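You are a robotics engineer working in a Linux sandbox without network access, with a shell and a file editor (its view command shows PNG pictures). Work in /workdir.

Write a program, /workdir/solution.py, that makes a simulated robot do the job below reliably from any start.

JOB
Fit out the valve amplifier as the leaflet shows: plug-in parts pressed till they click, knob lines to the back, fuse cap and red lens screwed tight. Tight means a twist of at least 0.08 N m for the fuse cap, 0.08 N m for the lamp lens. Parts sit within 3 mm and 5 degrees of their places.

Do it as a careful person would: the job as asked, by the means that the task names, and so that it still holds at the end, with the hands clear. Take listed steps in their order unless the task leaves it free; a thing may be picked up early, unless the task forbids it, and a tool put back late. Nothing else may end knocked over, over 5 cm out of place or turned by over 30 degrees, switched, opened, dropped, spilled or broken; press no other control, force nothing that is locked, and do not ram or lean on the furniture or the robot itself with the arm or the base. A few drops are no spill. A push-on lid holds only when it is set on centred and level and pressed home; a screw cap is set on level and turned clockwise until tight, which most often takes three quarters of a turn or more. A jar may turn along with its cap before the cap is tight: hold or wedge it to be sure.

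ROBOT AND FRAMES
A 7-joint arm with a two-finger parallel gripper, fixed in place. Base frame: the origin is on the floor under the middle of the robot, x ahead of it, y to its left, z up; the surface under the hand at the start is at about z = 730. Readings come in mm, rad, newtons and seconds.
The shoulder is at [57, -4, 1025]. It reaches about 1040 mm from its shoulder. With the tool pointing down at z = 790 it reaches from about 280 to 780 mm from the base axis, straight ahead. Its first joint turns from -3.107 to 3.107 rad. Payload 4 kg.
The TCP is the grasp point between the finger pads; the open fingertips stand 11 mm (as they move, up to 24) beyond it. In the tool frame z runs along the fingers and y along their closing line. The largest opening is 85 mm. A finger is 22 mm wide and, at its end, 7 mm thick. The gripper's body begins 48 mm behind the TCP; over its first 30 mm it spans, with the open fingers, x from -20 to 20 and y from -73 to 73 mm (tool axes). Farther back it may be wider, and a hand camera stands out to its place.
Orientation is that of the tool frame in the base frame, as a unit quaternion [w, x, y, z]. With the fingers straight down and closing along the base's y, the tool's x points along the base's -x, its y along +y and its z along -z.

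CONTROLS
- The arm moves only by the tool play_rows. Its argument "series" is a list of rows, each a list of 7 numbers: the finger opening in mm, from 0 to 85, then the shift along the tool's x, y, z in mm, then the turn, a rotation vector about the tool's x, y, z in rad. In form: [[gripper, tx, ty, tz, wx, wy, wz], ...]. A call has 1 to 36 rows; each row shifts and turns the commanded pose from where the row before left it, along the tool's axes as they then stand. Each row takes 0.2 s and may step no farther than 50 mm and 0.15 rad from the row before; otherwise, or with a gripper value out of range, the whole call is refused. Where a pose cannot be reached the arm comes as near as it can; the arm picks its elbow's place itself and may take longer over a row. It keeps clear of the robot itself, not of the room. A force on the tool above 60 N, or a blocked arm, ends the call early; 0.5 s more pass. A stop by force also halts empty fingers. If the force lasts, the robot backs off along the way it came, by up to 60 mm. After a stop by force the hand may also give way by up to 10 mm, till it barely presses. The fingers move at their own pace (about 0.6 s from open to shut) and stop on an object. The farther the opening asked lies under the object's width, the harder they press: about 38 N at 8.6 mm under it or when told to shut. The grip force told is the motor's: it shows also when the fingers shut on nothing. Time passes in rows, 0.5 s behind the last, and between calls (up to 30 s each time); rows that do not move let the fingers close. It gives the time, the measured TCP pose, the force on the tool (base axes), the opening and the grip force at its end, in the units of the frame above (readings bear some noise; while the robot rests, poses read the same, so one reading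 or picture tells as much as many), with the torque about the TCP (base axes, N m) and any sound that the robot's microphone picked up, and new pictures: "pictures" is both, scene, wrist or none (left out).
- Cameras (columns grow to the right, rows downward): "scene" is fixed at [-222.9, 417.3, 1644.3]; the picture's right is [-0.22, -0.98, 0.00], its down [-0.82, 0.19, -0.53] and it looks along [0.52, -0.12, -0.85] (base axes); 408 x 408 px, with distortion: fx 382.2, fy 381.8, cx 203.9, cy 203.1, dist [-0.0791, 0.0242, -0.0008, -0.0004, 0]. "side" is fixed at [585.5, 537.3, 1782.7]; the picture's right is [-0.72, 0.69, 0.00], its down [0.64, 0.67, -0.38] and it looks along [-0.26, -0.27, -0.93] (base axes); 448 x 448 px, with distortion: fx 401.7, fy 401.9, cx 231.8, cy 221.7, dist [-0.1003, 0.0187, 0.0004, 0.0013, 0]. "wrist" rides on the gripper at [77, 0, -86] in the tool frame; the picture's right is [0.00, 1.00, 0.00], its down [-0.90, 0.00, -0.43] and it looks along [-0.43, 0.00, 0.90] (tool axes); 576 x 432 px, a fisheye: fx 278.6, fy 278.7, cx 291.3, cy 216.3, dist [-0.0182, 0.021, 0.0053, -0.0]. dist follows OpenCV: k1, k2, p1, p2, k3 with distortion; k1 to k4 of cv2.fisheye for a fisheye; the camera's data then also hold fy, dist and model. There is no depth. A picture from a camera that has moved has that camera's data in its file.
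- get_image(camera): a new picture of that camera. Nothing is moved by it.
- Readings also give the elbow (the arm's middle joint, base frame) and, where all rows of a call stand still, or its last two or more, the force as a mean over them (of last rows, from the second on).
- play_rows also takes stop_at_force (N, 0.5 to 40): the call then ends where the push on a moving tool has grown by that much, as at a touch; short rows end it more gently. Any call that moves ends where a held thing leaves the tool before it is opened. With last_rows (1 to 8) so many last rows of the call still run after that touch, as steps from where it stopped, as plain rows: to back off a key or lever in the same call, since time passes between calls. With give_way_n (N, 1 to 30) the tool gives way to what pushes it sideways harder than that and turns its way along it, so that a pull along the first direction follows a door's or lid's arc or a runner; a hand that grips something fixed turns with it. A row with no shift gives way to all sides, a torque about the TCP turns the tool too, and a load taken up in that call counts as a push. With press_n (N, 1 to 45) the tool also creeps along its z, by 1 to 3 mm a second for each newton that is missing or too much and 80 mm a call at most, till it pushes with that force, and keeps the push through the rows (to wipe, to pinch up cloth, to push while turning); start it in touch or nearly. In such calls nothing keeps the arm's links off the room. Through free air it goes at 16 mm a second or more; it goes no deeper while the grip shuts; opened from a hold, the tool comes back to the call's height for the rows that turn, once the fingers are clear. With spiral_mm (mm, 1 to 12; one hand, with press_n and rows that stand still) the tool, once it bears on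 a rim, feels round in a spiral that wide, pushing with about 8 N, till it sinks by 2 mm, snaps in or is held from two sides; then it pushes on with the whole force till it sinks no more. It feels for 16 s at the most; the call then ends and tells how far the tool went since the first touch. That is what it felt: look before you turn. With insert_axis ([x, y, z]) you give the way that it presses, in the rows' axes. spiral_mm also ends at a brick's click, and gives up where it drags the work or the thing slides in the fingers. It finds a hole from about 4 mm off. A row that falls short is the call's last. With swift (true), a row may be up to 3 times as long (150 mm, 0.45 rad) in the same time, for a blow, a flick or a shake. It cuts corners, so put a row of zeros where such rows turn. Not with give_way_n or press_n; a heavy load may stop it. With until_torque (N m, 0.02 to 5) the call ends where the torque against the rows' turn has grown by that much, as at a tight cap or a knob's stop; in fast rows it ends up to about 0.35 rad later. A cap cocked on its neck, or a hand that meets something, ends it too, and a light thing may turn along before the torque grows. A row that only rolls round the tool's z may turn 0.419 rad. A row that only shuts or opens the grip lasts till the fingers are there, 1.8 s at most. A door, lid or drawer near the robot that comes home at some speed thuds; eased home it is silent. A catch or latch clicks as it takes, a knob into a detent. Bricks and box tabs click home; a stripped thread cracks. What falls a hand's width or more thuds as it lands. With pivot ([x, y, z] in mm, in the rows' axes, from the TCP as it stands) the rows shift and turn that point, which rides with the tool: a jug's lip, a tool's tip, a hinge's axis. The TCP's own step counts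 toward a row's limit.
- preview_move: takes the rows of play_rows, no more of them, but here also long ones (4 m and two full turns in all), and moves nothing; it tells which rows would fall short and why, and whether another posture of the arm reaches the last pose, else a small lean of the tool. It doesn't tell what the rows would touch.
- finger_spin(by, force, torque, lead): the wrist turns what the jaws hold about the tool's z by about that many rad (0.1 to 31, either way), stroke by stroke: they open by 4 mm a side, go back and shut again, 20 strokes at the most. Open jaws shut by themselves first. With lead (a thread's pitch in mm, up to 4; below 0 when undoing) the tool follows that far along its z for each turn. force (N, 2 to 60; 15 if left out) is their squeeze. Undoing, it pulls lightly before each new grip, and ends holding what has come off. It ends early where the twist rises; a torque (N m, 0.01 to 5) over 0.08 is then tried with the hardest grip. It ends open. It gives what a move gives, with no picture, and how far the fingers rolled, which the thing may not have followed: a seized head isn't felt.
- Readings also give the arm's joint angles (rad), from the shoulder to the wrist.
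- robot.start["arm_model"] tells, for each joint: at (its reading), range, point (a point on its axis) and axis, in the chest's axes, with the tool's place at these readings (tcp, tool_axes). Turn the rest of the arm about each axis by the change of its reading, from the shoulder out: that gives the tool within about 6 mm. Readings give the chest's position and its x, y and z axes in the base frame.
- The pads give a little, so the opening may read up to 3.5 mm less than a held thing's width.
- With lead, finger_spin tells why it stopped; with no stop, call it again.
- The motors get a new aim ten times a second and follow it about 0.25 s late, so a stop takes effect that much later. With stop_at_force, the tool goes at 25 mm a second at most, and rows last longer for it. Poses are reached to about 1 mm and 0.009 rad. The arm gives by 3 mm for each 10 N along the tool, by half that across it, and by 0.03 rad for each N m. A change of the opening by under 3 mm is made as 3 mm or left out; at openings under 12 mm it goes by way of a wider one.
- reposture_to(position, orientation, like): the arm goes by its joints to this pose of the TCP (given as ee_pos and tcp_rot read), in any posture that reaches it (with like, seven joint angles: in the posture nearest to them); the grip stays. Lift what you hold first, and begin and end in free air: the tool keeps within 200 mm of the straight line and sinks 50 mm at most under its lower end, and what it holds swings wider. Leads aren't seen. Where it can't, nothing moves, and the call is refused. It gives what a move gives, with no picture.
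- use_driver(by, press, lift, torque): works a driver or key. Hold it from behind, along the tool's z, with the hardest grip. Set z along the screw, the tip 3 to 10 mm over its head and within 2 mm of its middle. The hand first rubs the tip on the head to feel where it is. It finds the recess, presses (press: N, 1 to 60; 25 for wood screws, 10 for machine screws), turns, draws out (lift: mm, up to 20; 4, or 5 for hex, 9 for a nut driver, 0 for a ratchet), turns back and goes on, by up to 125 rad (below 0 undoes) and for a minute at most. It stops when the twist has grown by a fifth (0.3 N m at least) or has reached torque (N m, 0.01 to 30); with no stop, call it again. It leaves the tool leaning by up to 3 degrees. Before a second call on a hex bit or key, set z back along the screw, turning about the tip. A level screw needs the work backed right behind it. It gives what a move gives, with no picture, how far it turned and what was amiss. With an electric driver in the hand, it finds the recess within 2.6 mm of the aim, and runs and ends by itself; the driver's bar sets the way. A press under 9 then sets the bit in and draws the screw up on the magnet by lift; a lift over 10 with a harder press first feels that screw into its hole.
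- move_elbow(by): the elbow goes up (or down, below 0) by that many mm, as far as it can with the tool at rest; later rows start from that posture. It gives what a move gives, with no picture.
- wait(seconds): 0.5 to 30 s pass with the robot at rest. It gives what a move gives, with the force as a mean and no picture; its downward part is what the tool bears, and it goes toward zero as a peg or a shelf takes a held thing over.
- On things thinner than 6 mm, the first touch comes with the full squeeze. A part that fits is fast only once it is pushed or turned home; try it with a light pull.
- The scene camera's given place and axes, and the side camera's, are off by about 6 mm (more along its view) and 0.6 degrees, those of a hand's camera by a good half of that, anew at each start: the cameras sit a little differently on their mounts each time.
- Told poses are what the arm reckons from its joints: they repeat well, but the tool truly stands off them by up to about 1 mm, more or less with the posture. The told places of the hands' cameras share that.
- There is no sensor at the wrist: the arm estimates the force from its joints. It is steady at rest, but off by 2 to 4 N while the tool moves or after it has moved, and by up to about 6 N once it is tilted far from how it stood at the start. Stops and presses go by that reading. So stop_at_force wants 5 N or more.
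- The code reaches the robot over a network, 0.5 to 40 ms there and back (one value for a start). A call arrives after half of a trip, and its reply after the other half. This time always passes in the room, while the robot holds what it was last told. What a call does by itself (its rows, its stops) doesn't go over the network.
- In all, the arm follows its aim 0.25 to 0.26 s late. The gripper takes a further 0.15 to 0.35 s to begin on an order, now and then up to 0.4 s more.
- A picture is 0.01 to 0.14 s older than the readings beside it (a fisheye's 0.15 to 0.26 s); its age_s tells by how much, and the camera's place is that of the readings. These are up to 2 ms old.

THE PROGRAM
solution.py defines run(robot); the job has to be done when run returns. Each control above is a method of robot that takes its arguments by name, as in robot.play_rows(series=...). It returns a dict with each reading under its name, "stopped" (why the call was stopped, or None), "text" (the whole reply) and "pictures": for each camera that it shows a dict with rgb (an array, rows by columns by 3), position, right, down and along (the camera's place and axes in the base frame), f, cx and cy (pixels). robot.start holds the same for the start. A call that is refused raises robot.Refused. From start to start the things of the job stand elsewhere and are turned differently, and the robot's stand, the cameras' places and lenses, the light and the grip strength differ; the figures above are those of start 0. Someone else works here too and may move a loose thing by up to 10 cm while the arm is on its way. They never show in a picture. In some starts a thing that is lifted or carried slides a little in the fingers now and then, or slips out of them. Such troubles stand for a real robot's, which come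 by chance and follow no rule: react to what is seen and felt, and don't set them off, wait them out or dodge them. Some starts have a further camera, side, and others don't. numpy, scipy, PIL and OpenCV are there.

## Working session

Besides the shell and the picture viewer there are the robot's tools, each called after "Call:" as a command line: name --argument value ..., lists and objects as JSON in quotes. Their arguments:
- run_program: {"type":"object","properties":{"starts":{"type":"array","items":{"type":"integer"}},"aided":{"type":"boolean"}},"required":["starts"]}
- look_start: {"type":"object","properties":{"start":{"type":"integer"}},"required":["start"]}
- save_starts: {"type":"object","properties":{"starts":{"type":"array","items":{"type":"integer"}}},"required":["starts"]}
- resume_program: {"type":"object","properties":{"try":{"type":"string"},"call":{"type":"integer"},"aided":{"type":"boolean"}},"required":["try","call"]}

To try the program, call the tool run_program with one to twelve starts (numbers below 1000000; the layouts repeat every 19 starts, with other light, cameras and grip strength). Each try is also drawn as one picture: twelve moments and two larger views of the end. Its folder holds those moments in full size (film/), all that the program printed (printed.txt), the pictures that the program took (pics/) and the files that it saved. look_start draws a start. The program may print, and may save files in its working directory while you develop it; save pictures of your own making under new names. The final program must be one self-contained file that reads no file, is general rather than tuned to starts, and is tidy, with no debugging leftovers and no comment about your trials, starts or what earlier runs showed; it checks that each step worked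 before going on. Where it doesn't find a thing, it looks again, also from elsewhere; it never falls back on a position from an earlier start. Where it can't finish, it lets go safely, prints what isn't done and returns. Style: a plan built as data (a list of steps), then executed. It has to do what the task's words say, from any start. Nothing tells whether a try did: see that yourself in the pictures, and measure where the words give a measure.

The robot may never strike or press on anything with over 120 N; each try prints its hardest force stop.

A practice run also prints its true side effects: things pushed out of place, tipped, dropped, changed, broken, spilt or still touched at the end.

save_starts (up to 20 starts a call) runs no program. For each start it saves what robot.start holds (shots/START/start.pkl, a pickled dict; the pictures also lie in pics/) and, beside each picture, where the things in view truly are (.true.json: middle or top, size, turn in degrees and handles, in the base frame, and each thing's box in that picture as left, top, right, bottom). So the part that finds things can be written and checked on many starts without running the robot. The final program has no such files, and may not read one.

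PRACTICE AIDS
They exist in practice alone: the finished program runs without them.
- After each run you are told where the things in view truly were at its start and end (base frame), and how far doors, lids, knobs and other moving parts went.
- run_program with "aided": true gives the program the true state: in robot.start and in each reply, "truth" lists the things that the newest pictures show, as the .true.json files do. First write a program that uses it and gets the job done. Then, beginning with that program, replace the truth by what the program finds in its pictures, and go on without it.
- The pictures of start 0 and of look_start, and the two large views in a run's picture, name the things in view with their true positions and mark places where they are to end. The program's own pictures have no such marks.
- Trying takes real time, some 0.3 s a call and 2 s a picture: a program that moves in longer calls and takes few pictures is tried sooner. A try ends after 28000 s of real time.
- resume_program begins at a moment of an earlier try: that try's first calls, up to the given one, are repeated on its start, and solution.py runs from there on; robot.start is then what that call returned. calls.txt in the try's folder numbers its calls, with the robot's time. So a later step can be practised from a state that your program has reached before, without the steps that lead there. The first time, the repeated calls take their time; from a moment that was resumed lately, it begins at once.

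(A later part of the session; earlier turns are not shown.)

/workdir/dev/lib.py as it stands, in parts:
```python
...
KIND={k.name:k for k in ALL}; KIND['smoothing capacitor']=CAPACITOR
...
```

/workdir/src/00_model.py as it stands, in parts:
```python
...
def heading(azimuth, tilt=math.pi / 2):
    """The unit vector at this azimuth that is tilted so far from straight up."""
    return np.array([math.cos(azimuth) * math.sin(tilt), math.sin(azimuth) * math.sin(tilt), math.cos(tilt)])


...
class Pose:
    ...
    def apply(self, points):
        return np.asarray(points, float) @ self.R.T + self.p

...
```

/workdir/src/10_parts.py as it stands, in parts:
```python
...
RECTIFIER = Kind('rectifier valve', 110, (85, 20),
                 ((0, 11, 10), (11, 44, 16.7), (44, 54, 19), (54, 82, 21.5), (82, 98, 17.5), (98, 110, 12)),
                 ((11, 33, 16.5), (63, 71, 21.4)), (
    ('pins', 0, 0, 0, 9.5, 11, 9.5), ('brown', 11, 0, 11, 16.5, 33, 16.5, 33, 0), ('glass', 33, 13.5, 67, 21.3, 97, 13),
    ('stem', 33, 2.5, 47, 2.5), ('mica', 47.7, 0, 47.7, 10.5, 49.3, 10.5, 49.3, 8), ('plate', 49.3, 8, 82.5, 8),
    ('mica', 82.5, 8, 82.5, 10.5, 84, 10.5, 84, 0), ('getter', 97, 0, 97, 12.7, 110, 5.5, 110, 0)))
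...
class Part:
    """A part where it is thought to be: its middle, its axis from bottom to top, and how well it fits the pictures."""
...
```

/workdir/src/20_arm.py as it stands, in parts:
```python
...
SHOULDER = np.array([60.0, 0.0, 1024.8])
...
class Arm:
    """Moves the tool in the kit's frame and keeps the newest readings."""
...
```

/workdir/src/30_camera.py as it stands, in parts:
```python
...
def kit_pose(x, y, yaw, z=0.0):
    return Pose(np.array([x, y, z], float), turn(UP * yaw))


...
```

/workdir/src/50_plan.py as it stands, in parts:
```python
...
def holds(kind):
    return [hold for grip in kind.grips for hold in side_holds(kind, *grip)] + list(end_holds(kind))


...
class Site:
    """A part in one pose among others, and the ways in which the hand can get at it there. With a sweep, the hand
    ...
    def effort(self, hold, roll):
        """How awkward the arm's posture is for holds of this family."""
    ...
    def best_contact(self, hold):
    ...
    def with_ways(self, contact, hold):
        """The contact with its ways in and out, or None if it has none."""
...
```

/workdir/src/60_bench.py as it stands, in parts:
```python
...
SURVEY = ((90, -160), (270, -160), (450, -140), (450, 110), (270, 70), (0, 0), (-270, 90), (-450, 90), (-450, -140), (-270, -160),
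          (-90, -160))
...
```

```bash
cd /workdir; cat src/50_plan* src/60_bench*
```

```text
# ---------------------------------------------------------------- planning how to hold and move a part

SPIN_STROKE = 1.3


@dataclass(frozen=True, eq=False)
class Hold:
    """A way to hold a kind. The tool's pose is given in the part's frame, whose origin is its middle and whose z is
    its axis; the hand is on the side of +x. Holds of one family differ only by a shift."""
    tool: Pose
    width: float
    family: tuple
    cost: float                  # how insecure it is
    push_cost: float = math.inf  # how badly it suits setting the part in

    def part(self, kind):
        """The held part, in the tool's frame."""
        return Part(kind, np.zeros(3), UP).moved(self.tool.inverse())


def side_holds(kind, low, high, radius):
    """Holds across the part, with the pads on the stretch from low to high."""
    tip, hs = finger_tip(2 * radius), np.arange(low, high, 0.5)
    hand = hand_balls(round(2 * radius))
    pads = (hand[:, 3] == 0) & (np.abs(hand[:, 1]) < radius + 0.6)
    body = Obstacles([Part(kind, np.zeros(3), UP)], above=math.inf)
    wider = Obstacles([Part(replace(kind, drums=[d for d in kind.drums if d[2] > radius + 0.5]), np.zeros(3), UP)], above=math.inf)
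    for degrees, side in itertools.product((0, 10, 20, 30, 36, 42, 48, 55, 63, 72, 81, 90, 105, 120, 128, 136, 144, 160, 180), (1, -1)):
        s, c = math.sin(math.radians(degrees)), math.cos(math.radians(degrees))
        x, z = side * np.array([c, 0, -s]), np.array([-s, 0, -c])
        deep = 11 * abs(c) + min(12, kind.length / 3) * s
        reaches = {deep} | {r for r in (kind.rest[1] - 2, kind.rest[1] - 4, 9, 6, 3.5) if 3 < r < deep - 1 and degrees > 25}
        for reach, h in itertools.product(reaches if degrees % 180 or side > 0 else (), np.arange(low - 8, high + 6, 2.0 if kind.length < 40 else 4.0)):
            end = np.array([11 * abs(c) - reach, 0, h])
            offset = hs[:, None] * UP - end
            touching = hs[(np.abs(offset @ x) < 11.01) & (offset @ z < 0) & (offset @ z > -36)]
            tool = Pose(end - z * tip - UP * kind.length / 2, np.column_stack([x, np.cross(z, x), z]))
            if len(touching) < 10 or body.clearance(placed(hand[hand[:, 3] > 0], tool)) < 2.5 or wider.clearance(placed(hand[pads], tool)) < 0.9:
                continue
            cost = 14 / len(touching) + 2 / reach + abs(touching.mean() - kind.length / 2) / 70
            yield Hold(tool, 2 * radius, (degrees, side), cost, touching.mean() / 45 + 0.3 * (side < 0) + degrees / 200)


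def end_holds(kind):
    """Holds with the pads on the part's two ends."""
    radius = kind.rest[1]
    reaches = {min(reach, 11) for reach in (radius - 2, radius - 3.3, radius / 2.5) if reach > 2.5 and kind.length < 70}
    for side, reach, aside in itertools.product((1, -1), reaches, (0, 4, -4, 7.5, -7.5)):
        x, z = np.array([0.0, side, 0.0]), np.array([-1.0, 0.0, 0.0])
        tool = Pose(z * (reach - finger_tip(kind.length)) + x * aside, np.column_stack([x, np.cross(z, x), z]))
        yield Hold(tool, kind.length, ('ends', side), 1.8 + 2 / reach + abs(aside) / radius)


@functools.lru_cache(maxsize=None)
def holds(kind):
    return [hold for grip in kind.grips for hold in side_holds(kind, *grip)] + list(end_holds(kind))


@dataclass(frozen=True, eq=False)
class Contact:
    """Where the hand takes or leaves a part, how wide it is open then, and the free places nearby at which it
    is without the part and with it."""
    pose: Pose
    opening: float
    cost: float
    empty: Pose = None
    laden: Pose = None


class Site:
    """A part in one pose among others, and the ways in which the hand can get at it there. With a sweep, the hand
    must be able to turn clockwise by that much."""

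    def __init__(self, arm, part, others, sweep=0.0):
        self.arm, self.part, self.sweep = arm, part, sweep
        others = [other for other in others if np.linalg.norm(other.middle - part.middle) < 420]
        self.floor = min(part.balls()[:, 2].min(), float(floor_height(part.middle))) + 2.5
        self.walls, self.around = Obstacles(others, above=self.floor), Obstacles(others)
        self.itself = Obstacles([part], above=math.inf)
        upright = abs(part.axis[2]) > 0.75
        self.rolls = range(0, 360, 15) if upright else (0, 10, -10, 20, -20, 30, -30, 42, -42, 55, -55, 65, -65)
        self.roll_cost = 0 if upright else 1 / 70
        self.efforts, self.contacts, self.best_contacts = {}, {}, {}

    def pose(self, hold, roll):
        a = across(self.part.axis)[0] if self.part.line is None else heading(self.part.line)
        frame = np.column_stack([a, np.cross(self.part.axis, a), self.part.axis])
        return Pose(self.part.middle, frame @ about_z(math.radians(roll))) @ hold.tool

    def swept(self, pose):
        return [pose @ Pose(np.zeros(3), about_z(a)) for a in np.linspace(0, self.sweep, 6 if self.sweep else 1)]

    def effort(self, hold, roll):
        """How awkward the arm's posture is for holds of this family."""
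        key = hold.family, roll
        if key not in self.efforts:
            pose = self.pose(hold, roll)
            high_enough = pose.p[2] - 300 * pose.R[2, 2] > TABLE_TOP + 50
            self.efforts[key] = 0.6 * self.arm.posture([pose.raised(50), *self.swept(pose)])[1] + abs(roll) * self.roll_cost if high_enough else math.inf
        return self.efforts[key]

    def contact(self, hold, roll):
        """The contact for this hold and roll, its ways not yet checked; None if the hand has no room."""
        if (hold, roll) not in self.contacts:
            self.contacts[hold, roll] = self.fit_hand(hold, roll) if np.isfinite(self.effort(hold, roll)) else None
        return self.contacts[hold, roll]

    def fit_hand(self, hold, roll):
        pose = self.pose(hold, roll)
        shut = placed(hand_balls(round(hold.width)), pose)
        lowest = (shut[:, 2] - shut[:, 3]).min() - self.floor + 2.5
        if lowest < -30 or (lowest < 1 and self.floor < TABLE_TOP + 5 and self.part.middle[1] > -200):
            return None
        ground = self.around.clearance(shut, 5)
        options = []
        for extra in (12, 9) if self.sweep else (18, 12, 8, 5) if ground > 0.9 else ():
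            opening = min(max(hold.width + extra, 16), WIDEST)
            room = min(self.walls.clearance(placed(hand_balls(round(opening)), p), 8) for p in self.swept(pose))
            if room > 0.9 and ground > 0.9:
                cost = self.effort(hold, roll) + 0.7 / ground + 2 / min(room, ground + 3) + 3.5 / (opening - hold.width)
                options.append(Contact(pose, opening, cost))
            if room > 6:
                break
        return min(options, key=lambda contact: contact.cost, default=None)

    def best_contact(self, hold):
        if hold not in self.best_contacts:
            best = None
            for roll in sorted(self.rolls, key=lambda roll: self.effort(hold, roll)):
                if self.effort(hold, roll) + 0.7 > (best.cost if best else 99):
                    break
                best = min(filter(None, (best, self.contact(hold, roll))), key=lambda contact: contact.cost, default=None)
            self.best_contacts[hold] = best
        return self.best_contacts[hold]

    def way_out(self, pose, gap, direction, load=()):
        """The nearest place along the direction at which hand and load are well clear, if the way there is free."""
        for distance in range(0, 150, 6):
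            there = pose.shifted(direction * distance)
            obstacles = [self.around] if load else [self.around, self.itself]
            if min(o.clearance(placed(hand_balls(gap), there), 2) for o in obstacles) < 0.4:
                return None
            whole = placed(np.vstack([hand_balls(gap, coarse=True), *load]), there)
            if distance > 20 and min(o.clearance(whole, 14) for o in obstacles) > 13:
                return there
        return None

    def with_ways(self, contact, hold):
        """The contact with its ways in and out, or None if it has none."""
        pose, part = contact.pose, self.part
        sunk = part.axis[2] > 0.7 and part.balls()[:, 2].min() < floor_height(part.middle) - 3
        laden = self.way_out(pose, round(hold.width), part.axis if sunk else UP, [hold.part(part.kind).balls()])
        for direction in (UP, -pose.R[:, 2], unit(UP - pose.R[:, 2])) if laden else ():
            empty = self.way_out(pose, round(contact.opening), direction)
            if empty and np.isfinite(self.arm.posture([empty, pose, laden])[1]):
                return replace(contact, empty=empty, laden=laden)
        return None


@dataclass(frozen=True, eq=False)
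class Move:
    """Takes a part from one pose to another in a single hold."""
    part: Part
    goal: Part
    hold: Hold
    take: Contact
    leave: Contact
    cost: float


def plan_move(source, target, usable, limit=12.0):
    """The best move between two sites that costs less than the limit. `usable` lists (cost, hold), cheapest first."""
    paired = source.part.line is not None and target.part.line is not None
    queue, order = [], itertools.count()
    for cost, hold in [*usable, (math.inf, None)]:
        while queue and queue[0][0] < cost + 2.2:
            total, _, best, take, leave = heapq.heappop(queue)
            take = source.with_ways(take, best)
            leave = take and target.with_ways(leave, best)
            if leave:
                return Move(source.part, target.part, best, take, leave, total)
        if cost + 1.5 > limit and not queue:
            break
        if hold is None or not any(np.isfinite(target.effort(hold, roll)) for roll in target.rolls):
            continue
        for roll in source.rolls if paired else (None,):
            take = source.contact(hold, roll) if paired else source.best_contact(hold)
            leave = take and (target.contact(hold, roll) if paired else target.best_contact(hold))
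            if leave and cost + take.cost + leave.cost < limit:
                heapq.heappush(queue, (cost + take.cost + leave.cost, next(order), hold, take, leave))
    return None


def free_places(arm, part, others, count=5):
    """Poses in which the part can be put down with room around it, the best first."""
    kind = part.kind
    spots = grid(np.arange(-340, 341, 20), np.arange(-150, 91, 20), 0).reshape(-1, 3)
    spots[:, 2] = floor_height(spots)
    ring = np.array([heading(a) for a in np.arange(8) * math.pi / 4]) * (kind.length / 2 + 6)
    level = np.all(floor_height(spots[:, None] + ring) == spots[:, 2:], axis=1) & (spots[:, 2] < CHASSIS_TOP)
    holes = np.linalg.norm(spots[:, None, :2] - np.array(RACK_HOLES)[:, :2], axis=-1).min(axis=1)
    spots = spots[level & (holes > (20 if kind.length > 50 else 30))]
    room = np.array([Obstacles(others, above=spot[2] + 1).clearance(balls(spot + 8 * UP, 0), 110) for spot in spots]) - kind.length / 2
    cost = (25 / np.maximum(room, 1) + np.linalg.norm(spots - part.middle, axis=1) / 600
            + np.abs(np.linalg.norm((spots - arm.shoulder)[:, :2], axis=1) - 490) / 250 + 0.3 * (spots[:, 1] < -140))
    cost[room < 12] = np.inf
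    for _ in range(count):
        if not np.isfinite(cost).any():
            break
        spot = spots[cost.argmin()]
        cost[np.linalg.norm(spots - spot, axis=1) < 55] = np.inf
        if kind.stands:
            yield Part(kind, spot + UP * kind.length / 2, UP)
        inward = math.atan2(*(arm.shoulder - spot)[1::-1])
        for a in (1.2, -1.2, 0.6, -0.6, 1.8, -1.8, 0, 2.5, -2.5):
            yield Part(kind, spot + UP * kind.rest[1], heading(inward + a, math.radians(kind.rest[0])))


def carrying_holds(kind):
    return sorted(((hold.cost, hold) for hold in holds(kind)), key=lambda pair: pair[0])


def plan_fitting(arm, part, seat, others, staged=False):
    """The moves, at most three, that bring a loose part to its seat, the others staying where they are."""
    kind = part.kind
    setting = sorted(((hold.cost + hold.push_cost, hold) for hold in holds(kind)
                      if hold.push_cost < 9 and hold.family[0] <= (0 if seat.threaded else 90)), key=lambda pair: pair[0])
    source, target = Site(arm, part, others), Site(arm, seat.part, others, SPIN_STROKE * seat.threaded)
    direct = plan_move(source, target, setting)
    best, limit = ([direct], direct.cost) if direct else (None, 24.0)
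    if limit < 6.5 or (direct and staged):
        return best
    carrying = [(cost, hold) for cost, hold in carrying_holds(kind) if source.best_contact(hold)]
    stages, finishes = [Site(arm, place, others) for place in free_places(arm, part, others)], []
    for stage in stages if carrying else ():
        last = plan_move(stage, target, setting, min(8.0, limit - 2))
        first = last and plan_move(source, stage, carrying)
        if first and max(first.cost, last.cost) + 1.5 < limit:
            best, limit = [first, last], max(first.cost, last.cost) + 1.5
            if limit < 7.5:
                break
        if last:
            finishes.append((stage, last))
    if best:
        return best
    for stage in stages if carrying else ():
        first = plan_move(source, stage, carrying)
        for later, last in finishes[:2] if first else ():
            second = plan_move(stage, later, carrying_holds(kind))
            if second:
                return [first, second, last]
    return None


def plan_clearing(arm, part, others, keep_free):
    """A move that takes a part to any free place; a place that is to be kept free is given as a part."""
    source = Site(arm, part, others)
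    carrying = [(cost, hold) for cost, hold in carrying_holds(part.kind) if source.best_contact(hold)]
    room = [keep_free.moved(Pose(50 * heading(a), np.eye(3))) for a in np.arange(4) * math.pi / 2]
    places = free_places(arm, part, others + room) if carrying else ()
    return next(filter(None, (plan_move(source, Site(arm, place, others), carrying) for place in places)), None)


def plan_touch(arm, part, others, points, azimuths, stroke):
    """Where the shut fingertips can bear from above on one of these points of a part and then make the stroke:
    a contact, or None. The azimuths are those from which the hand may lean in."""
    site, options = Site(arm, part, others), []
    for (rank, point), slant, azimuth, side in itertools.product(enumerate(points), (0, 0.3, 0.55, 0.8), azimuths, (1, -1)):
        z, low = -heading(azimuth, slant), heading(azimuth, slant + math.pi / 2)
        pose = Pose(point - 11 * low * (slant > 0) - z * finger_tip(0), np.column_stack([side * low, np.cross(z, side * low), z]))
        room = min(site.around.clearance(placed(hand_balls(0), pose.shifted(stroke * share)), 8) for share in (0, 1))
        if room > 0.5:
            cost = arm.posture([pose.raised(50), pose, pose.shifted(stroke)])[1]
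            options.append(Contact(pose, 0.0, cost + 2 * slant + 2 / room + 0.25 * rank))
    for contact in sorted(options, key=lambda contact: contact.cost):
        above = np.isfinite(contact.cost) and site.way_out(contact.pose.raised(3), 0, UP)
        if above:
            return replace(contact, empty=above)
    return None


def plan_roll(arm, part, others):
    """How to roll a lying part with the fingertips toward its freer side: a contact and a stroke, or None."""
    if abs(part.axis[2]) > 0.4:
        return None
    around, sideways = Obstacles(others), unit(np.cross(part.axis, UP))
    low, high, radius = max(part.kind.grips, key=lambda grip: grip[1] - grip[0])
    line = np.array([part.at(h) for h in np.linspace(low, high, 5)])
    away = max((sideways, -sideways), key=lambda way: around.clearance(balls(line + way * (radius + 8) + 5 * UP, 0)))
    azimuth = math.atan2(part.axis[1], part.axis[0])
    for lead in (5, 3, 1, -1, -3):
        points = line[[2, 1, 3]] + radius * UP - away * lead
        stroke = away * 2 * (6 + lead)
        contact = plan_touch(arm, part, others, points, (azimuth, azimuth + math.pi), stroke - UP)
        if contact:
            return contact, stroke
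    return None


# ---------------------------------------------------------------- keeping track of the parts

WORK_AREA = (-600, 580, -232, 300)
UNSEEN = ((-600, 580, -232, 300, 730, 815), (-360, -210, -30, 95, 730, 860))
SURVEY = ((90, -160), (270, -160), (450, -140), (450, 110), (270, 70), (0, 0), (-270, 90), (-450, 90), (-450, -140), (-270, -160),
          (-90, -160))


class Bench:
    """Knows where the kit and its parts are, and looks again when asked."""

    def __init__(self, arm, eyes):
        self.arm, self.eyes = arm, eyes
        self.loose, self.seated = [], {}
        self.surveys = 0

    def parts(self, without=None):
        return [part for part in (*self.loose, *self.seated.values()) if part is not without]

    def wanted(self):
        """How many parts of each kind are not yet in their seats."""
        return collections.Counter(seat.kind for seat in SEATS if seat not in self.seated)

    def find_kit(self):
        """Locates the kit roughly with a fixed camera, then exactly with the hand's, which is calibrated on it."""
        arm, eyes, unseen = self.arm, self.eyes, Obstacles(boxes=UNSEEN)
        arm.kit, _ = locate_kit([arm.robot.get_image(camera='scene')['pictures']['scene']])
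        views = [eyes.look([0, 10, 803], 250, unseen)]
        shift, score = match_rings(views[0], 40)
        if score < 0.6:
            raise Trouble('the chassis is not where the mat suggests')
        arm.kit = arm.kit @ shift
        for x, slant, roll in ((60, (0, 0), 1.4), (-70, (-0.45, -0.2), 0.5), (-110, (0, -0.2), 0), (0, (0, -0.5), 0),
                               (100, (0, -0.2), 0), (50, (0.45, -0.2), -0.5), (-60, (0, 0), -1.4)):
            views.append(eyes.look([x, 10, 803], 215, unseen, slant, roll))
        arm.kit, eyes.mount_error, agree = calibrate(views, arm.kit)
        if agree < 0.25:
            raise Trouble('the views of the chassis do not agree')

    def gather(self, sights, obstacles):
        """The evidence from those of the sights (target, distance, slant) that the arm can take."""
        evidences = []
        for target, distance, slant in sights:
            with contextlib.suppress(Trouble):
                evidences.append(Evidence(self.eyes.look(target, distance, obstacles, slant)))
        if not evidences:
            raise Trouble('that place cannot be looked at')
        return evidences

    def survey(self):
        """Looks over the whole work area, from other places each time, and lists the loose parts anew."""
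        shift = heading(2.4 * self.surveys) * 55 * min(self.surveys, 1)
        self.surveys += 1
        sights = [(shift + [x, y, floor_height([x, y, 0])], 250, (0, -0.2 if y < 0 else 0)) for x, y in SURVEY]
        evidences = self.gather(sights, Obstacles(self.parts(), UNSEEN))
        self.loose = find_parts(evidences, self.wanted(), WORK_AREA, list(self.seated.values()))

    def renew(self, evidences, middle, reach):
        """Lists the loose parts around a place anew."""
        x, y = middle[:2]
        self.loose = [part for part in self.loose
                      if np.abs(part.middle[:2] - [x, y]).max() > reach or not best_views(evidences, part.middle, 1)]
        self.loose += find_parts(evidences, self.wanted(), (x - reach, x + reach, y - reach, y + reach), self.parts())

    def nearest(self, kind, place, within):
        same = [part for part in self.loose if part.kind is kind and np.linalg.norm((part.middle - place)[:2]) < within]
        return min(same, key=lambda part: np.linalg.norm(part.middle - place), default=None)

    def inspect(self, part):
        """Looks closely at the part's place and renews what is known there. Returns the part as it is now, or None."""
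        lying = abs(part.axis[2]) < 0.75
        along = unit(part.axis[:2]) if lying else unit(np.cross(part.middle - self.arm.shoulder, UP)[:2])
        inward = unit((self.arm.shoulder - part.middle)[:2])
        slants = [0.42 * along, -0.42 * along, *([] if lying else [0.3 * inward])]
        evidences = self.gather([(part.middle, 165 + 0.4 * part.kind.length, slant) for slant in slants], Obstacles(self.parts()))
        self.loose = [other for other in self.loose if other is not part]
        self.renew(evidences, part.middle, 65)
        return self.nearest(part.kind, part.middle, 30)

    def search_around(self, place):
        """Looks over the surroundings of a place where a part has gone missing."""
        middle = np.array([place[0], max(place[1], -150), 0])
        spots = [middle + 75 * heading(a) for a in (np.arange(4) + 0.5) * math.pi / 2]
        sights = [(spot + UP * max(floor_height(spot), TABLE_TOP), 240, 0.25 * unit(spot - middle)[:2]) for spot in spots]
        self.renew(self.gather(sights, Obstacles(self.parts(), UNSEEN)), middle, 135)
```

```bash
cd /workdir; cat src/70_fit*; cat dev/logger.py dev/summ.py dev/lib.py dev/tplan.py
```

```text
# ---------------------------------------------------------------- handling the parts

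STILL = [0.0] * 7
TROUBLES_PER_PART = 8


class Fitter:
    """Takes parts, moves them and sets them in."""

    def __init__(self, robot):
        self.arm = Arm(robot)
        self.eyes = Eyes(self.arm)
        self.bench = Bench(self.arm, self.eyes)
        self.kind = self.hold = None  # what the hand holds, and how

    @property
    def held(self):
        """The held part, in the tool's frame."""
        return self.hold.part(self.kind)

    def fit(self, seat):
        """Brings a part to its seat, by way of other places if it cannot be held well where it is."""
        self.arm.barred.clear()
        troubles, staged = 0, None
        for _ in range(3 * TROUBLES_PER_PART):
            try:
                moves = self.choose(seat, staged)
                self.take(moves[0])
                if len(moves) == 1:
                    return self.set_in(moves[0].leave, seat)
                staged = self.set_down(moves[0].leave)
            except Trouble as trouble:
                troubles, staged = troubles + 1, None
                self.recover()
                if troubles == TROUBLES_PER_PART:
                    raise trouble
        raise Trouble('no way was found to hold the part')

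    def choose(self, seat, staged):
        """Looks at the loose parts that suit the seat and plans the moves for one of them. Where the hand cannot get
        at any, it makes room first."""
        bench, hemmed = self.bench, None
        for known in [staged] if staged else sorted((p for p in bench.loose if p.kind is seat.kind), key=lambda p: -p.score):
            part = bench.inspect(known)
            if part is None:
                bench.search_around(known.middle)
                raise Trouble('the part is no longer where it was')
            moves = plan_fitting(self.arm, part, seat, bench.parts(without=part), staged is not None)
            if moves:
                return moves
            hemmed = part
        if hemmed is None:
            bench.survey()
            raise Trouble('no such part was seen')
        self.free(hemmed)
        raise Trouble('the hand cannot get at the part')

    def free(self, part):
        """Takes a neighbour away from a part that is hemmed in, or else rolls the part to where there is more room."""
        arm, bench = self.arm, self.bench
        outline = Obstacles([part], above=math.inf)
        gaps = {other: outline.clearance(other.balls(), 99) for other in bench.loose if other is not part}
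        for other in sorted((other for other in gaps if gaps[other] < 18), key=gaps.get):
            move = plan_clearing(arm, other, bench.parts(without=other), part)
            if move:
                self.take(move)
                self.set_down(move.leave)
                return
        roll = plan_roll(arm, part, bench.parts(without=part))
        if roll:
            contact, stroke = roll
            self.go([contact.empty, contact.pose], 0)
            arm.slide(contact.pose.raised(5), 10)
            arm.slide(contact.pose.raised(-3), 0.7, stop_at_force=5)
            arm.slide(arm.pose.shifted(stroke), 1.5, stop_at_force=14)
            arm.slide(arm.pose.raised(4), 1)
            arm.slide(arm.pose.shifted(contact.empty.p - contact.pose.p), 10)

    def go(self, poses, opening=None):
        """Travels to the first pose, in a posture from which the others can be reached."""
        arm, obstacles = self.arm, Obstacles(self.bench.parts())
        arm.make_room(obstacles, [self.held.balls()] if self.hold else (), opening)
        posture, _ = arm.posture(poses, arm.joints)
        if posture is None:
            raise Trouble('that place is out of reach')
        arm.travel(poses[0], posture, obstacles, [self.held.balls()] if self.hold else ())

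    def approach(self, pose, gently=14.0):
        """Goes straight to the pose, feeling its way over the last stretch. Returns how far it fell short."""
        arm = self.arm
        way = arm.pose.p - pose.p
        if np.linalg.norm(way) > gently + 6 and arm.slide(pose.shifted(unit(way) * gently), 12, stop_at_force=12):
            return np.linalg.norm(arm.pose.p - pose.p)
        if not arm.slide(pose, 4, stop_at_force=10) and np.linalg.norm(arm.pose.p - pose.p) > 0.4:
            arm.slide(pose, stop_at_force=10)
        return np.linalg.norm(arm.pose.p - pose.p)

    def take(self, move):
        arm, take = self.arm, move.take
        self.go([take.empty, take.pose, take.laden], take.opening)
        self.check_place(move.part)
        reached = self.approach(take.pose) < 3
        if reached:
            arm.grip(0)
        if not reached or not -4.5 < arm.gap - move.hold.width < 2:
            arm.barred.append(take.pose)
            arm.grip(take.opening)
            arm.slide(take.empty, 8)
            raise Trouble('the fingers did not get hold of the part')
        self.bench.loose.remove(move.part)
        self.kind, self.hold = move.part.kind, move.hold
        if arm.slide(take.laden, 10):
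            raise Trouble(f'lifting failed: {arm.reading["stopped"]}')
        self.check_hold()

    def check_place(self, part):
        pass

    def check_hold(self):
        if abs(self.arm.gap - self.hold.width) > 4.5:
            raise Trouble('the part has left the fingers')

    def carry(self, leave):
        self.go([leave.laden, leave.pose, leave.empty])
        self.check_hold()

    def let_go(self, leave):
        arm = self.arm
        arm.grip(leave.opening)
        self.hold = None
        arm.slide(arm.pose.shifted(leave.empty.p - leave.pose.p), 10)

    def set_down(self, leave):
        self.carry(leave)
        self.approach(leave.pose.raised(0.3))
        part = self.held.moved(self.arm.pose)
        self.bench.loose.append(part)
        self.let_go(leave)
        return part

    def set_in(self, leave, seat):
        arm = self.arm
        self.carry(leave)
        self.approach(leave.pose.raised(seat.entry - seat.home + 3), 6)
        clicked = self.press(seat.push, spiral_mm=3)
        if not clicked and arm.pose.p[2] - leave.pose.p[2] > 5:
            clicked = self.press(seat.push, spiral_mm=5)
        if not clicked and arm.pose.p[2] - leave.pose.p[2] > 5:
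            arm.slide(leave.laden, 6)
            raise Trouble('the part does not go in')
        if seat.threaded:
            self.screw(leave.pose)
        self.let_go(leave)
        self.bench.seated[seat] = seat.part
        if not clicked and not seat.threaded:
            self.press_top(seat)

    def press(self, force, **options):
        """Presses straight down. Returns whether something clicked."""
        reply = self.arm.call('play_rows', series=[STILL] * 10, press_n=force, insert_axis=(-self.arm.pose.R[2]).tolist(), **options)
        return 'snap' in reply['text']

    def press_top(self, seat):
        """Presses a part that stands in its seat home with the shut fingertips."""
        arm, part = self.arm, self.bench.seated[seat]
        top = part.at(seat.kind.length)
        contact = plan_touch(arm, part, self.bench.parts(without=part), [top], np.arange(12) * math.pi / 6, -2 * UP)
        if contact is None:
            raise Trouble('the fingertips cannot get at the part')
        self.go([contact.empty, contact.pose], 0)
        self.approach(contact.pose.raised(5), 6)
        clicked = self.press(20) or self.press(35)
        arm.slide(contact.empty, 8)
        return clicked

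    def screw(self, start):
        arm = self.arm
        for _ in range(22):
            reply = arm.call('finger_spin', by=SPIN_STROKE, force=20, torque=0.15, lead=1)
            arm.opening = arm.gap
            if 'twist' in (reply['stopped'] or ''):
                return
            arm.slide(Pose(arm.pose.p, start.R))
        raise Trouble('the cap does not get tight')

    def recover(self):
        """Frees the hand after a trouble: puts down what it holds, or looks for what it has lost."""
        arm, bench = self.arm, self.bench
        if self.hold is None:
            return
        arm.call('play_rows', series=[STILL] * 4)
        part = self.held.moved(arm.pose)
        if abs(arm.gap - self.hold.width) > 4.5 and arm.gap < 3:
            self.hold = None
            return bench.search_around(part.middle)
        for place in free_places(arm, part, bench.parts(), 8):
            site = Site(arm, place, bench.parts())
            leave = site.best_contact(self.hold)
            leave = leave and site.with_ways(leave, self.hold)
            if leave:
                with contextlib.suppress(Trouble):
                    return self.set_down(leave)
        raise Trouble('the part cannot be put down')


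def run(robot):
    fitter = Fitter(robot)
    plan = [('finding the kit', fitter.bench.find_kit), ('finding the parts', fitter.bench.survey)]
    plan += [(seat.name, functools.partial(fitter.fit, seat)) for seat in SEATS]
    for name, step in plan:
        try:
            step()
        except Trouble as trouble:
            print(f'Not done: {name} ({trouble})')
            if fitter.hold:
                return


# ---- development logging
import pickle, time
LOG = []; _f = open('log.txt', 'w'); _T0 = time.time(); CUR = {'seat': ''}
np.set_printoptions(precision=1, suppress=True, linewidth=200)
def say(*a): print(*a, file=_f, flush=True)
def truth_of(arm, reply, kind, near):
    T = [dict(t, k=arm.kit.inverse().apply(t['centre'])) for t in reply.get('truth') or [] if t['name'].endswith(kind.name)]
    return min(T, key=lambda t: np.linalg.norm(t['k'] - near), default=None)
class Stop(BaseException): pass
TROUBLES = []
_call = Arm.call
def call(self, name, **k):
    if time.time() - _T0 > 2400 or len(TROUBLES) > 14: raise Stop()
    try: r = _call(self, name, **k)
    except Refusal:
        say('   REFUSED', name, self.joints.round(2).tolist(), np.round(k.get('like', 0), 2).tolist()); raise
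    p = self.pose
    heard = r['text'][r['text'].find('heard'):].split('\n')[0] if 'heard' in r['text'] else ''
    extra = ' '.join('%s=%s' % (a, b) for a, b in k.items() if a in ('press_n', 'stop_at_force', 'by'))
    say('    %.0f %s n%d %s' % (r['t'], name[:4], len(k.get('series', ())), extra), p.p, 'F', np.array(r['wrist_force']), 'gap %.1f' % self.gap, r['stopped'] or '', heard)
    if 'press_n' in k: say('      TEXT', r['text'][r['text'].find('chest axes'):].split('\n', 1)[-1].replace('\n', ' | ')[:400])
    return r
Arm.call = call
def snap(self):
    o = self.arm.robot.get_image(camera='wrist'); pic = o['pictures']['wrist']; CUR['reply'] = o
    d = dict(pic); d['rgb'] = cv2.imencode('.png', np.asarray(pic['rgb'], np.uint8))[1]
    m = self.mount_error
    rec = dict(tag=CUR.get('tag'), seat=CUR['seat'], pic=d, kit=(self.arm.kit.p, self.arm.kit.R), mount=m and (m.p, m.R), gap=self.arm.gap, pose=(self.arm.pose.p, self.arm.pose.R), truth=o.get('truth'), held=CUR.get('held'))
    with open('pics.pkl', 'ab') as f: pickle.dump(rec, f)
    return View(pic, self.arm.kit, self.mount_error, self.arm.gap)
Eyes.snap = snap
def traced(cls, name, before=None, after=None):
    old = getattr(cls, name)
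    def new(self, *a, **k):
        t0 = time.process_time(); tag = CUR.get('tag'); CUR['tag'] = name
        if before: before(self, *a)
        try: r = old(self, *a, **k)
        except Trouble as t:
            if t not in TROUBLES: say('  TROUBLE in', name, t); TROUBLES.append(t)
            raise
        finally: CUR['tag'] = tag
        if after: after(self, r, *a)
        return r
    setattr(cls, name, new)
def show(p): return '%s %s az %.0f tilt %.1f sc %.2f%s' % (p.kind.name, p.middle, math.degrees(math.atan2(p.axis[1], p.axis[0])), math.degrees(math.acos(np.clip(p.axis[2], -1, 1))), p.score, '' if p.line is None else ' line %.1f' % math.degrees(p.line))
def b_fit(self, seat): CUR['seat'] = seat.name; say('==', seat.name, 'real %.0f cpu %.0f' % (time.time() - _T0, time.process_time()))
traced(Fitter, 'fit', b_fit)
traced(Bench, 'find_kit', None, lambda self, r: say('KIT', self.arm.kit.p, '%.2f' % math.degrees(math.atan2(self.arm.kit.R[1, 0], self.arm.kit.R[0, 0]))))
traced(Bench, 'survey', None, lambda self, r: [say('  SURVEY', show(p)) for p in self.loose])
def a_inspect(self, r, part, *a):
    t = truth_of(self.arm, CUR['reply'], part.kind, (r or part).middle)
    say('  INSPECT', show(r) if r else 'NONE at %s' % part.middle, '| true', t and (t['k'] - (r or part).middle, t['tilt']))
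traced(Bench, 'inspect', None, a_inspect)
def b_take(self, m):
    say('  MOVE', m.hold.family, 'cost %.1f' % m.cost, 'open %.0f %.0f' % (m.take.opening, m.leave.opening), 'held at', m.hold.part(m.part.kind).middle, 'to', show(m.goal), 'hand az %.0f' % math.degrees(math.atan2(*-m.leave.pose.R[1::-1, 2])))
traced(Fitter, 'take', b_take)
def a_hold(self, r):
    h = self.held; CUR['held'] = (h.kind.name, h.middle, h.axis); CUR['tag'] = 'hold'
    if AIDED[0] and LOOK_HOLD: self.eyes.snap()
    CUR['held'] = None
    w = h.moved(self.arm.pose); t = truth_of(self.arm, CUR['reply'], h.kind, w.middle)
    if t: say('  HOLD true-believed (tool)', self.arm.pose.R.T @ (t['k'] - w.middle), 'tilt', t['tilt'], '/ %.1f' % math.degrees(math.acos(np.clip(w.axis[2], -1, 1))))
LOOK_HOLD = True
traced(Fitter, 'check_hold', None, a_hold)
def a_set(self, r, m, seat):
    if AIDED[0]:
        t = truth_of(self.arm, self.arm.robot.get_image(camera='scene'), seat.kind, seat.part.middle)
        say('  SEATED', seat.name, t and (t['k'] - seat.part.middle, t['tilt'], t['yaw']))
traced(Fitter, 'set_in', None, a_set)
for n in ('choose', 'set_down', 'recover'): traced(Fitter, n)
traced(Fitter, 'free', lambda self, p: say('  FREE', show(p)))
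traced(Fitter, 'press_top', None, lambda self, r, s: say('  PRESS_TOP', r))
traced(Bench, 'search_around', None, lambda self, r, c: [say('  AROUND', show(p)) for p in self.loose if np.abs(p.middle - c)[:2].max() < 150])
def b_place(self, p):
    CUR['held'] = (p.kind.name, p.middle, p.axis); self.eyes.snap(); CUR['held'] = None
    t = truth_of(self.arm, CUR['reply'], p.kind, p.middle)
    if t and np.linalg.norm(t['k'] - p.middle) > 4: say('  PLACE off', t['k'] - p.middle)
traced(Fitter, 'check_place', b_place)
AIDED = [False]; _run = run
def run(robot):
    AIDED[0] = 'truth' in robot.start
    try: _run(robot)
    except Stop: print('STOPPED BY GUARD')
    print('troubles', len(TROUBLES)); say('END real %.0f cpu %.0f' % (time.time() - _T0, time.process_time()))
import sys,glob,re
for d in sorted(glob.glob('/workdir/runs/%s_start*'%sys.argv[1]),key=lambda d:int(d.split('start')[1])):
    if sys.argv[2:] and d.split('start')[1] not in sys.argv[2:]: continue
    if not glob.glob(d+'/log.txt'): continue
    L=open(d+'/log.txt').read().split('\n'); seat='';out=[]
    for l in L:
        if l.startswith('=='): seat=l[3:l.index(' real')].replace('control ','').replace('valve ','').replace(' valve','')
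        elif 'TROUBLE' in l: out.append('%s: %s'%(seat,l.split(' ',5)[5][:75]))
        elif any(k in l for k in ('FREE','PRESS_TOP','PLACE off','NOTE')): out.append('%s: %s'%(seat,l.strip()[:60]))
        elif l.startswith('  HOLD'):
            m=re.search(r'\[(.*?)\] tilt (\S+) / (\S+)',l); v=[float(x) for x in m[1].replace(","," ").split()]
            if 3.5<max(map(abs,v))<25 or (max(map(abs,v))<25 and abs(float(m[2])-float(m[3]))>4): out.append('%s: HOLD %s t%s/%s'%(seat,v,m[2],m[3]))
        elif l.startswith('  SEATED') and 'array' in l:
            m=re.search(r'\[(.*?)\]\), (\S+), (\S+)\)',l); v=[float(x) for x in m[1].replace(","," ").split()]
            if 2.5<max(map(abs,v))<25 or (max(map(abs,v))<25 and float(m[2])>3): out.append('%s: SEATED %s t%s'%(seat,v,m[2]))
        elif 'heard' in l and l.startswith('    ') and 'TEXT' not in l and re.search('thud|pop|crack|crash|clink|break',l): out.append('%s: %s'%(seat,l[l.index('heard'):][:40]))
        elif l.startswith('END'): out.append(l)
    print(d.split('/')[-1],'|',' | '.join(out))
import glob,sys,pickle,time,os
for f in sorted(glob.glob('/workdir/src/*.py')): exec(compile(open(f).read(),f,'exec'))
np.set_printoptions(precision=2,suppress=True,linewidth=200)
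sys.path.insert(0,'/workdir/dev')
def load(f): return pickle.load(open(f,'rb'))
def survey(s):
    d=load(f'/workdir/data/s{s}.pkl'); kit=Pose(*d['kit']); m=Pose(*d['mount'])
    vs=[View(p,kit,m,85) for p in d['pics']]
    T=[dict(t,k=kit.inverse().apply(t['centre'])) for t in d['truth']]
    return vs,T,kit
def mosaic(vs,u0=-560,u1=560,v0=-240,v1=250,s=1.0,z=750):
    P=grid(np.arange(u0,u1,s),np.arange(v1,v0,-s),z); best=np.zeros(P.shape[:2]); out=np.zeros(P.shape,np.float32)
    for v in vs:
        px=v.project(P); w=sample(v.free,px)*(v.eye[2]-z)/np.linalg.norm(P-v.eye,axis=-1)**1.2
        m=w>best; out[m]=sample(v.rgb,px)[m]; best[m]=w[m]
    return np.ascontiguousarray(out[:,:,::-1].clip(0,255).astype(np.uint8))
STARTS=[0,1,2,3,4,5,6,7,8,9,13,14,16,17]
ALL={CAPACITOR:2,RECTIFIER:1,POWER_VALVE:2,SMALL_VALVE:3,SHIELD:3,LAMP:1,FUSE:1,LENS:1,FUSE_CAP:1,KNOB:5}
KIND={k.name:k for k in ALL}; KIND['smoothing capacitor']=CAPACITOR
def overlay(view,parts,sc=1.0,box=None):
    im=np.ascontiguousarray(view.rgb[:,:,::-1].clip(0,255).astype(np.uint8)); o=np.zeros(2)
    if box is not None:
        c=view.project(box[0]); n=int(box[1]*view.focal[0]/np.linalg.norm(box[0]-view.eye)); im=cv2.getRectSubPix(im,(n,n),tuple(c.tolist())); o=c-(n-1)/2; sc=box[2]/n
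    im=cv2.resize(im,None,fx=sc,fy=sc,interpolation=cv2.INTER_CUBIC)
    if box is not None: im=cv2.resize(im,(box[2],box[2]))
    for p in parts:
        d=unit(view.eye-p.middle); c=p.axis@d; f=unit(d-p.axis*c+1e-6); F=np.stack([p.axis,f,np.cross(p.axis,f)])
        e=stencil(p.kind).edges[int(round(np.arccos(np.clip(c,-1,1))/STENCIL_ANGLES[1]))]@F+p.middle
        for q in (view.project(e)-o+.5)*sc-.5:
            x,y=int(round(q[0])),int(round(q[1]))
            if 0<=x<im.shape[1] and 0<=y<im.shape[0]: im[y:y+2,x:x+2]=(255,0,255)
        q=(view.project(p.at(p.kind.length))-o+.5)*sc-.5; cv2.circle(im,(int(q[0]),int(q[1])),2,(0,255,255),-1)
    return im
def sheet(ims,cols,f='v/a.png'):
    ims=list(ims)
    while len(ims)%cols: ims.append(ims[0]*0)
    cv2.imwrite('/workdir/'+f,np.vstack([np.hstack(ims[i:i+cols]) for i in range(0,len(ims),cols)]))
def tiltof(p): return np.degrees(np.arccos(np.clip(p.axis[2],-1,1)))
def records(run):
    out=[]
    with open(f'/workdir/runs/{run}/pics.pkl','rb') as f:
        while True:
            try: out.append(pickle.load(f))
            except EOFError: return out
def view_of(r):
    p=dict(r['pic']); p['rgb']=cv2.imdecode(p['rgb'],1)
    return View(p,Pose(*r['kit']),r['mount'] and Pose(*r['mount']),r['gap'])
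def held_of(r): return Part(KIND[r['held'][0]],r['held'][1],r['held'][2]).moved(Pose(*r['pose']))
exec(open('/workdir/dev/lib.py').read())
from multiprocessing import Pool
class R: start={}
def inventory(s):
    F=sorted([Part(KIND[o[0]],o[1],o[2],o[3],line=np.random.default_rng(int(abs(o[1][0]*10))).uniform(0,6.28) if o[0]=='control knob' else None) for o in load(f'data/f{s}.pkl')],key=lambda p:-p.score)
    return [p for k in ALL for p in [q for q in F if q.kind is k][:ALL[k]]]
def desc(m): return '%s/%.1f'%(m.hold.family[0] if m.hold.family[0]=='ends' else m.hold.family[0]*m.hold.family[1],m.cost)
def one(s):
    arm=Arm(R); arm.kit=Pose(*load(f'data/s{s}.pkl')['kit']); loose=inventory(s); done=[]; out='%d:'%s; T=time.time()
    for seat in SEATS:
        t0=time.time(); c=[p for p in loose if p.kind is seat.kind]
        if not c: out+=' | none'; done.append(seat.part); continue
        for p in c:
            mv=plan_fitting(arm,p,seat,[q for q in loose if q is not p]+done)
            if mv: break
        out+=' | '+seat.kind.name.split()[-1][:4]+' '+('>'.join(desc(m) for m in mv) if mv else 'FAIL %d,%d,%d t%d'%(*p.middle,tiltof(p)))+(' (%ds)'%(time.time()-t0) if time.time()-t0>4 else '')
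        loose.remove(p); done.append(seat.part)
    return out+' T%d'%(time.time()-T)
if __name__=='__main__':
    t0=time.time(); print([(k.name,len(holds(k))) for k in ALL],time.time()-t0)
    with Pool(2) as P:
        for o in P.imap(one,[int(a) for a in sys.argv[1:]] or STARTS): print(o,flush=True)
```

```bash
cd /workdir; ls runs | tr '\n' ' '; echo; grep -h "KIT\|SURVEY" runs/019_start12/log.txt | head -24; grep -n "INSPECT rect\|FREE" runs/019_start12/log.txt | head; ls data
```

```text
002_start1 003_start4 004_start4 006_start4 007_start4 008_start4 009_start4 010_start4 011_start4 012_start4 013_start4 014_start0 014_start1 015_start13 015_start14 015_start16 015_start17 015_start2 015_start3 015_start4 015_start5 015_start6 015_start7 015_start8 015_start9 016_start3 016_start8 017_start3 017_start4 017_start8 018_start3 018_start8 019_start0 019_start1 019_start10 019_start11 019_start12 019_start14 019_start15 019_start18 019_start4 019_start5 
KIT [541.6 357.9   0. ] -44.92
  SURVEY capacitor [371.1 145.2 759.5] az -83 tilt 90.0 sc 1.36
  SURVEY valve shield [292.3  12.1 756. ] az 39 tilt 90.0 sc 1.43
  SURVEY rectifier valve [-319.7  132.7  762. ] az 146 tilt 85.0 sc 1.02
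  SURVEY capacitor [194.1  74.4 759.5] az 96 tilt 90.0 sc 1.28
  SURVEY power valve [-440.1   43.8  746. ] az 89 tilt 92.0 sc 0.94
  SURVEY valve shield [ 477.4 -113.1  744. ] az -116 tilt 90.0 sc 0.94
  SURVEY power valve [-244.2   -9.9  790.5] az 0 tilt 0.0 sc 0.87
  SURVEY control knob [ 165.5 -143.4  751.5] az 0 tilt 0.0 sc 1.35 line 33.3
  SURVEY lamp lens [ 360.4 -149.8  753.5] az -174 tilt 90.0 sc 1.21
  SURVEY small valve [-163.2 -166.6  752.6] az 21 tilt 90.0 sc 0.99
  SURVEY control knob [ 229.1 -138.   751.5] az 0 tilt 0.0 sc 1.26 line 119.2
  SURVEY control knob [228.8 -70.3 751.5] az 0 tilt 0.0 sc 1.33 line 155.3
  SURVEY control knob [285.7 -70.7 751.5] az 0 tilt 0.0 sc 1.32 line 78.9
  SURVEY small valve [-251.7  169.8  752.6] az -12 tilt 90.0 sc 0.98
  SURVEY fuse cap [341.3 -71.2 753. ] az 0 tilt 0.0 sc 1.22
  SURVEY control knob [ 285.1 -138.   751.5] az 0 tilt 0.0 sc 1.26 line 48.0
  SURVEY small valve [-419.5  -72.4  740.6] az -36 tilt 90.0 sc 0.78
  SURVEY valve shield [231.   -5.6 774. ] az 0 tilt 0.0 sc 0.53
  SURVEY pilot lamp [-363.2 -187.3  747.9] az -19 tilt 84.0 sc 1.03
  SURVEY fuse [-325.1 -142.7  758. ] az 0 tilt 0.0 sc 0.64
140:  INSPECT rectifier valve [-320.1  132.7  762. ] az 146 tilt 85.0 sc 1.05 | true (array([ 0.1, -1. , -0. ]), 85)
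141:  FREE rectifier valve [-320.1  132.7  762. ] az 146 tilt 85.0 sc 1.05
153:  INSPECT rectifier valve [-313.8  141.7  762. ] az 142 tilt 85.0 sc 1.05 | true (array([-0.5, -1.6, -0. ]), 85)
154:  FREE rectifier valve [-313.8  141.7  762. ] az 142 tilt 85.0 sc 1.05
166:  INSPECT rectifier valve [-307.5  150.2  762. ] az 140 tilt 85.0 sc 1.05 | true (array([ 0.3, -1.6, -0. ]), 85)
167:  FREE rectifier valve [-307.5  150.2  762. ] az 140 tilt 85.0 sc 1.05
190:  INSPECT rectifier valve [-307.4  149.5  762. ] az 140 tilt 85.0 sc 1.06 | true (array([ 0.2, -0.9, -0. ]), 85)
191:  FREE rectifier valve [-307.4  149.5  762. ] az 140 tilt 85.0 sc 1.06
204:  INSPECT rectifier valve [-307.9  150.3  762. ] az 140 tilt 85.0 sc 1.06 | true (array([ 0.7, -1.7, -0. ]), 85)
205:  FREE rectifier valve [-307.9  150.3  762. ] az 140 tilt 85.0 sc 1.06
colours.pkl
f0.pkl
f1.pkl
f13.pkl
f14.pkl
f16.pkl
f17.pkl
f2.pkl
f3.pkl
f4.pkl
f5.pkl
f6.pkl
f7.pkl
f8.pkl
f9.pkl
knobs.pkl
labels.pkl
s0.pkl
s1.pkl
s13.pkl
s14.pkl
s16.pkl
s17.pkl
s2.pkl
s3.pkl
s4.pkl
s5.pkl
s6.pkl
s7.pkl
s8.pkl
s9.pkl
src_bak1
src_bak2
```

```bash
cd /workdir; export OMP_NUM_THREADS=1; for s in 0 1 4 11 15 18; do echo $s $(grep -c SURVEY runs/019_start$s/log.txt 2>/dev/null); done
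cat > dev/inv.py <<'E'
# inventories (kit pose and loose parts) parsed from run logs
import re
def inventory_of(run):
    L=open(f'/workdir/runs/{run}/log.txt').read().split('\n'); kit=None; P=[]
    for l in L:
        if l.startswith('KIT'):
            m=re.match(r'KIT \[(.*?)\] (\S+)',l); v=[float(x) for x in m[1].split()]; kit=kit_pose(v[0],v[1],math.radians(float(m[2])),v[2])
        elif l.startswith('  SURVEY'):
            m=re.match(r'  SURVEY (.*?) \[(.*?)\] az (\S+) tilt (\S+) sc (\S+)(?: line (\S+))?',l)
            P.append(Part(KIND[m[1]],np.array([float(x) for x in m[2].split()]),heading(math.radians(float(m[3])),math.radians(float(m[4]))),float(m[5]),None if m[6] is None else math.radians(float(m[6]))))
        elif l.startswith('=='): break
    return kit,P
E
cat > /tmp/d.py <<'E'
exec(open('/workdir/dev/lib.py').read()); exec(open('/workdir/dev/inv.py').read())
class R: start={}
kit,P=inventory_of('019_start12'); arm=Arm(R); arm.kit=kit
print('shoulder',arm.shoulder)
p=[q for q in P if q.kind is RECTIFIER][0]; others=[q for q in P if q is not p]
print('base',kit.apply(p.middle),np.linalg.norm((kit.apply(p.middle)-SHOULDER)[:2]),kit.R@p.axis)
S=Site(arm,p,others)
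fam={}
for h in holds(RECTIFIER):
    fam.setdefault(h.family,[]).append(h)
for f,hs in fam.items():
    e=[(r,round(S.effort(hs[0],r),1)) for r in S.rolls if np.isfinite(S.effort(hs[0],r))]
    c=[S.best_contact(h) for h in hs]; c=[(x,h) for x,h in zip(c,hs) if x]
    w=[1 for x,h in c if S.with_ways(x,h)]
    print(f,len(hs),e[:5],len(c),len(w))
E
python /tmp/d.py
```

```text
0 0
1 0
4 0
11 0
15 20
18 0
shoulder [ -88.3  -593.49 1024.8 ]
base [408.92 677.61 762.  ] 762.1704866967384 [-0.19  0.98  0.09]
(36, 1) 18 [] 0 0
(36, -1) 18 [] 0 0
(42, 1) 23 [] 0 0
(42, -1) 23 [] 0 0
(48, 1) 28 [] 0 0
(48, -1) 28 [] 0 0
(55, 1) 32 [] 0 0
(55, -1) 32 [] 0 0
(63, 1) 38 [(-42, 1.2), (-55, 0.9), (-65, 1.1)] 0 0
(63, -1) 38 [(-42, 1.2), (-55, 0.8), (-65, 1.0)] 0 0
(72, 1) 41 [(-20, 0.6), (-30, 0.6), (-42, 0.7), (-55, 0.9), (-65, 1.0)] 12 0
(72, -1) 41 [(-20, 0.3), (-30, 0.5), (-42, 0.6), (-55, 0.8), (-65, 1.0)] 12 0
(81, 1) 46 [(-10, 0.2), (-20, 0.6), (-30, 0.6), (-42, 0.7), (-55, 0.9)] 21 0
(81, -1) 46 [(-10, 0.2), (-20, 0.3), (-30, 0.5), (-42, 0.7), (-55, 0.9)] 21 0
(90, 1) 48 [(0, 0.0), (-10, 0.1), (-20, 0.4), (-30, 0.6), (-42, 0.7)] 20 0
(90, -1) 48 [(0, 0.0), (-10, 0.1), (-20, 0.3), (-30, 0.5), (-42, 0.7)] 20 0
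(105, 1) 42 [(0, 0.0), (10, 0.2), (-10, 0.2), (20, 0.4), (-20, 0.3)] 24 23
(105, -1) 42 [(0, 0.0), (10, 0.2), (-10, 0.2), (20, 0.4), (-20, 0.3)] 29 24
(120, 1) 34 [(0, 0.1), (10, 0.2), (-10, 0.2), (20, 0.3), (-20, 0.5)] 13 13
(120, -1) 34 [(0, 0.1), (10, 0.2), (-10, 0.2), (20, 0.3), (-20, 0.5)] 22 22
(128, 1) 28 [(0, 0.1), (10, 0.2), (-10, 0.2), (20, 0.3), (-20, 0.4)] 7 7
(128, -1) 28 [(0, 0.1), (10, 0.2), (-10, 0.2), (20, 0.3), (-20, 0.4)] 15 15
(136, 1) 32 [(0, 0.1), (10, 0.2), (-10, 0.3), (20, 0.4), (-20, 0.4)] 0 0
(136, -1) 32 [(0, 0.1), (10, 0.2), (-10, 0.2), (20, 0.4), (-20, 0.3)] 10 10
(144, 1) 29 [(0, 0.1), (10, 0.2), (-10, 0.3), (20, 0.4), (-20, 0.4)] 0 0
(144, -1) 29 [(0, 0.1), (10, 0.2), (-10, 0.2), (20, 0.4), (-20, 0.3)] 5 5
(160, 1) 21 [(0, 0.1), (10, 0.2), (-10, 0.3), (20, 0.4), (-20, 0.4)] 0 0
(160, -1) 21 [(0, 0.1), (10, 0.2), (-10, 0.2), (20, 0.4), (-20, 0.3)] 0 0
(180, 1) 20 [] 0 0
(0, 1) 3 [] 0 0
(10, 1) 3 [] 0 0
(10, -1) 3 [] 0 0
(20, 1) 4 [] 0 0
(20, -1) 4 [] 0 0
(30, 1) 11 [] 0 0
(30, -1) 11 [] 0 0
```

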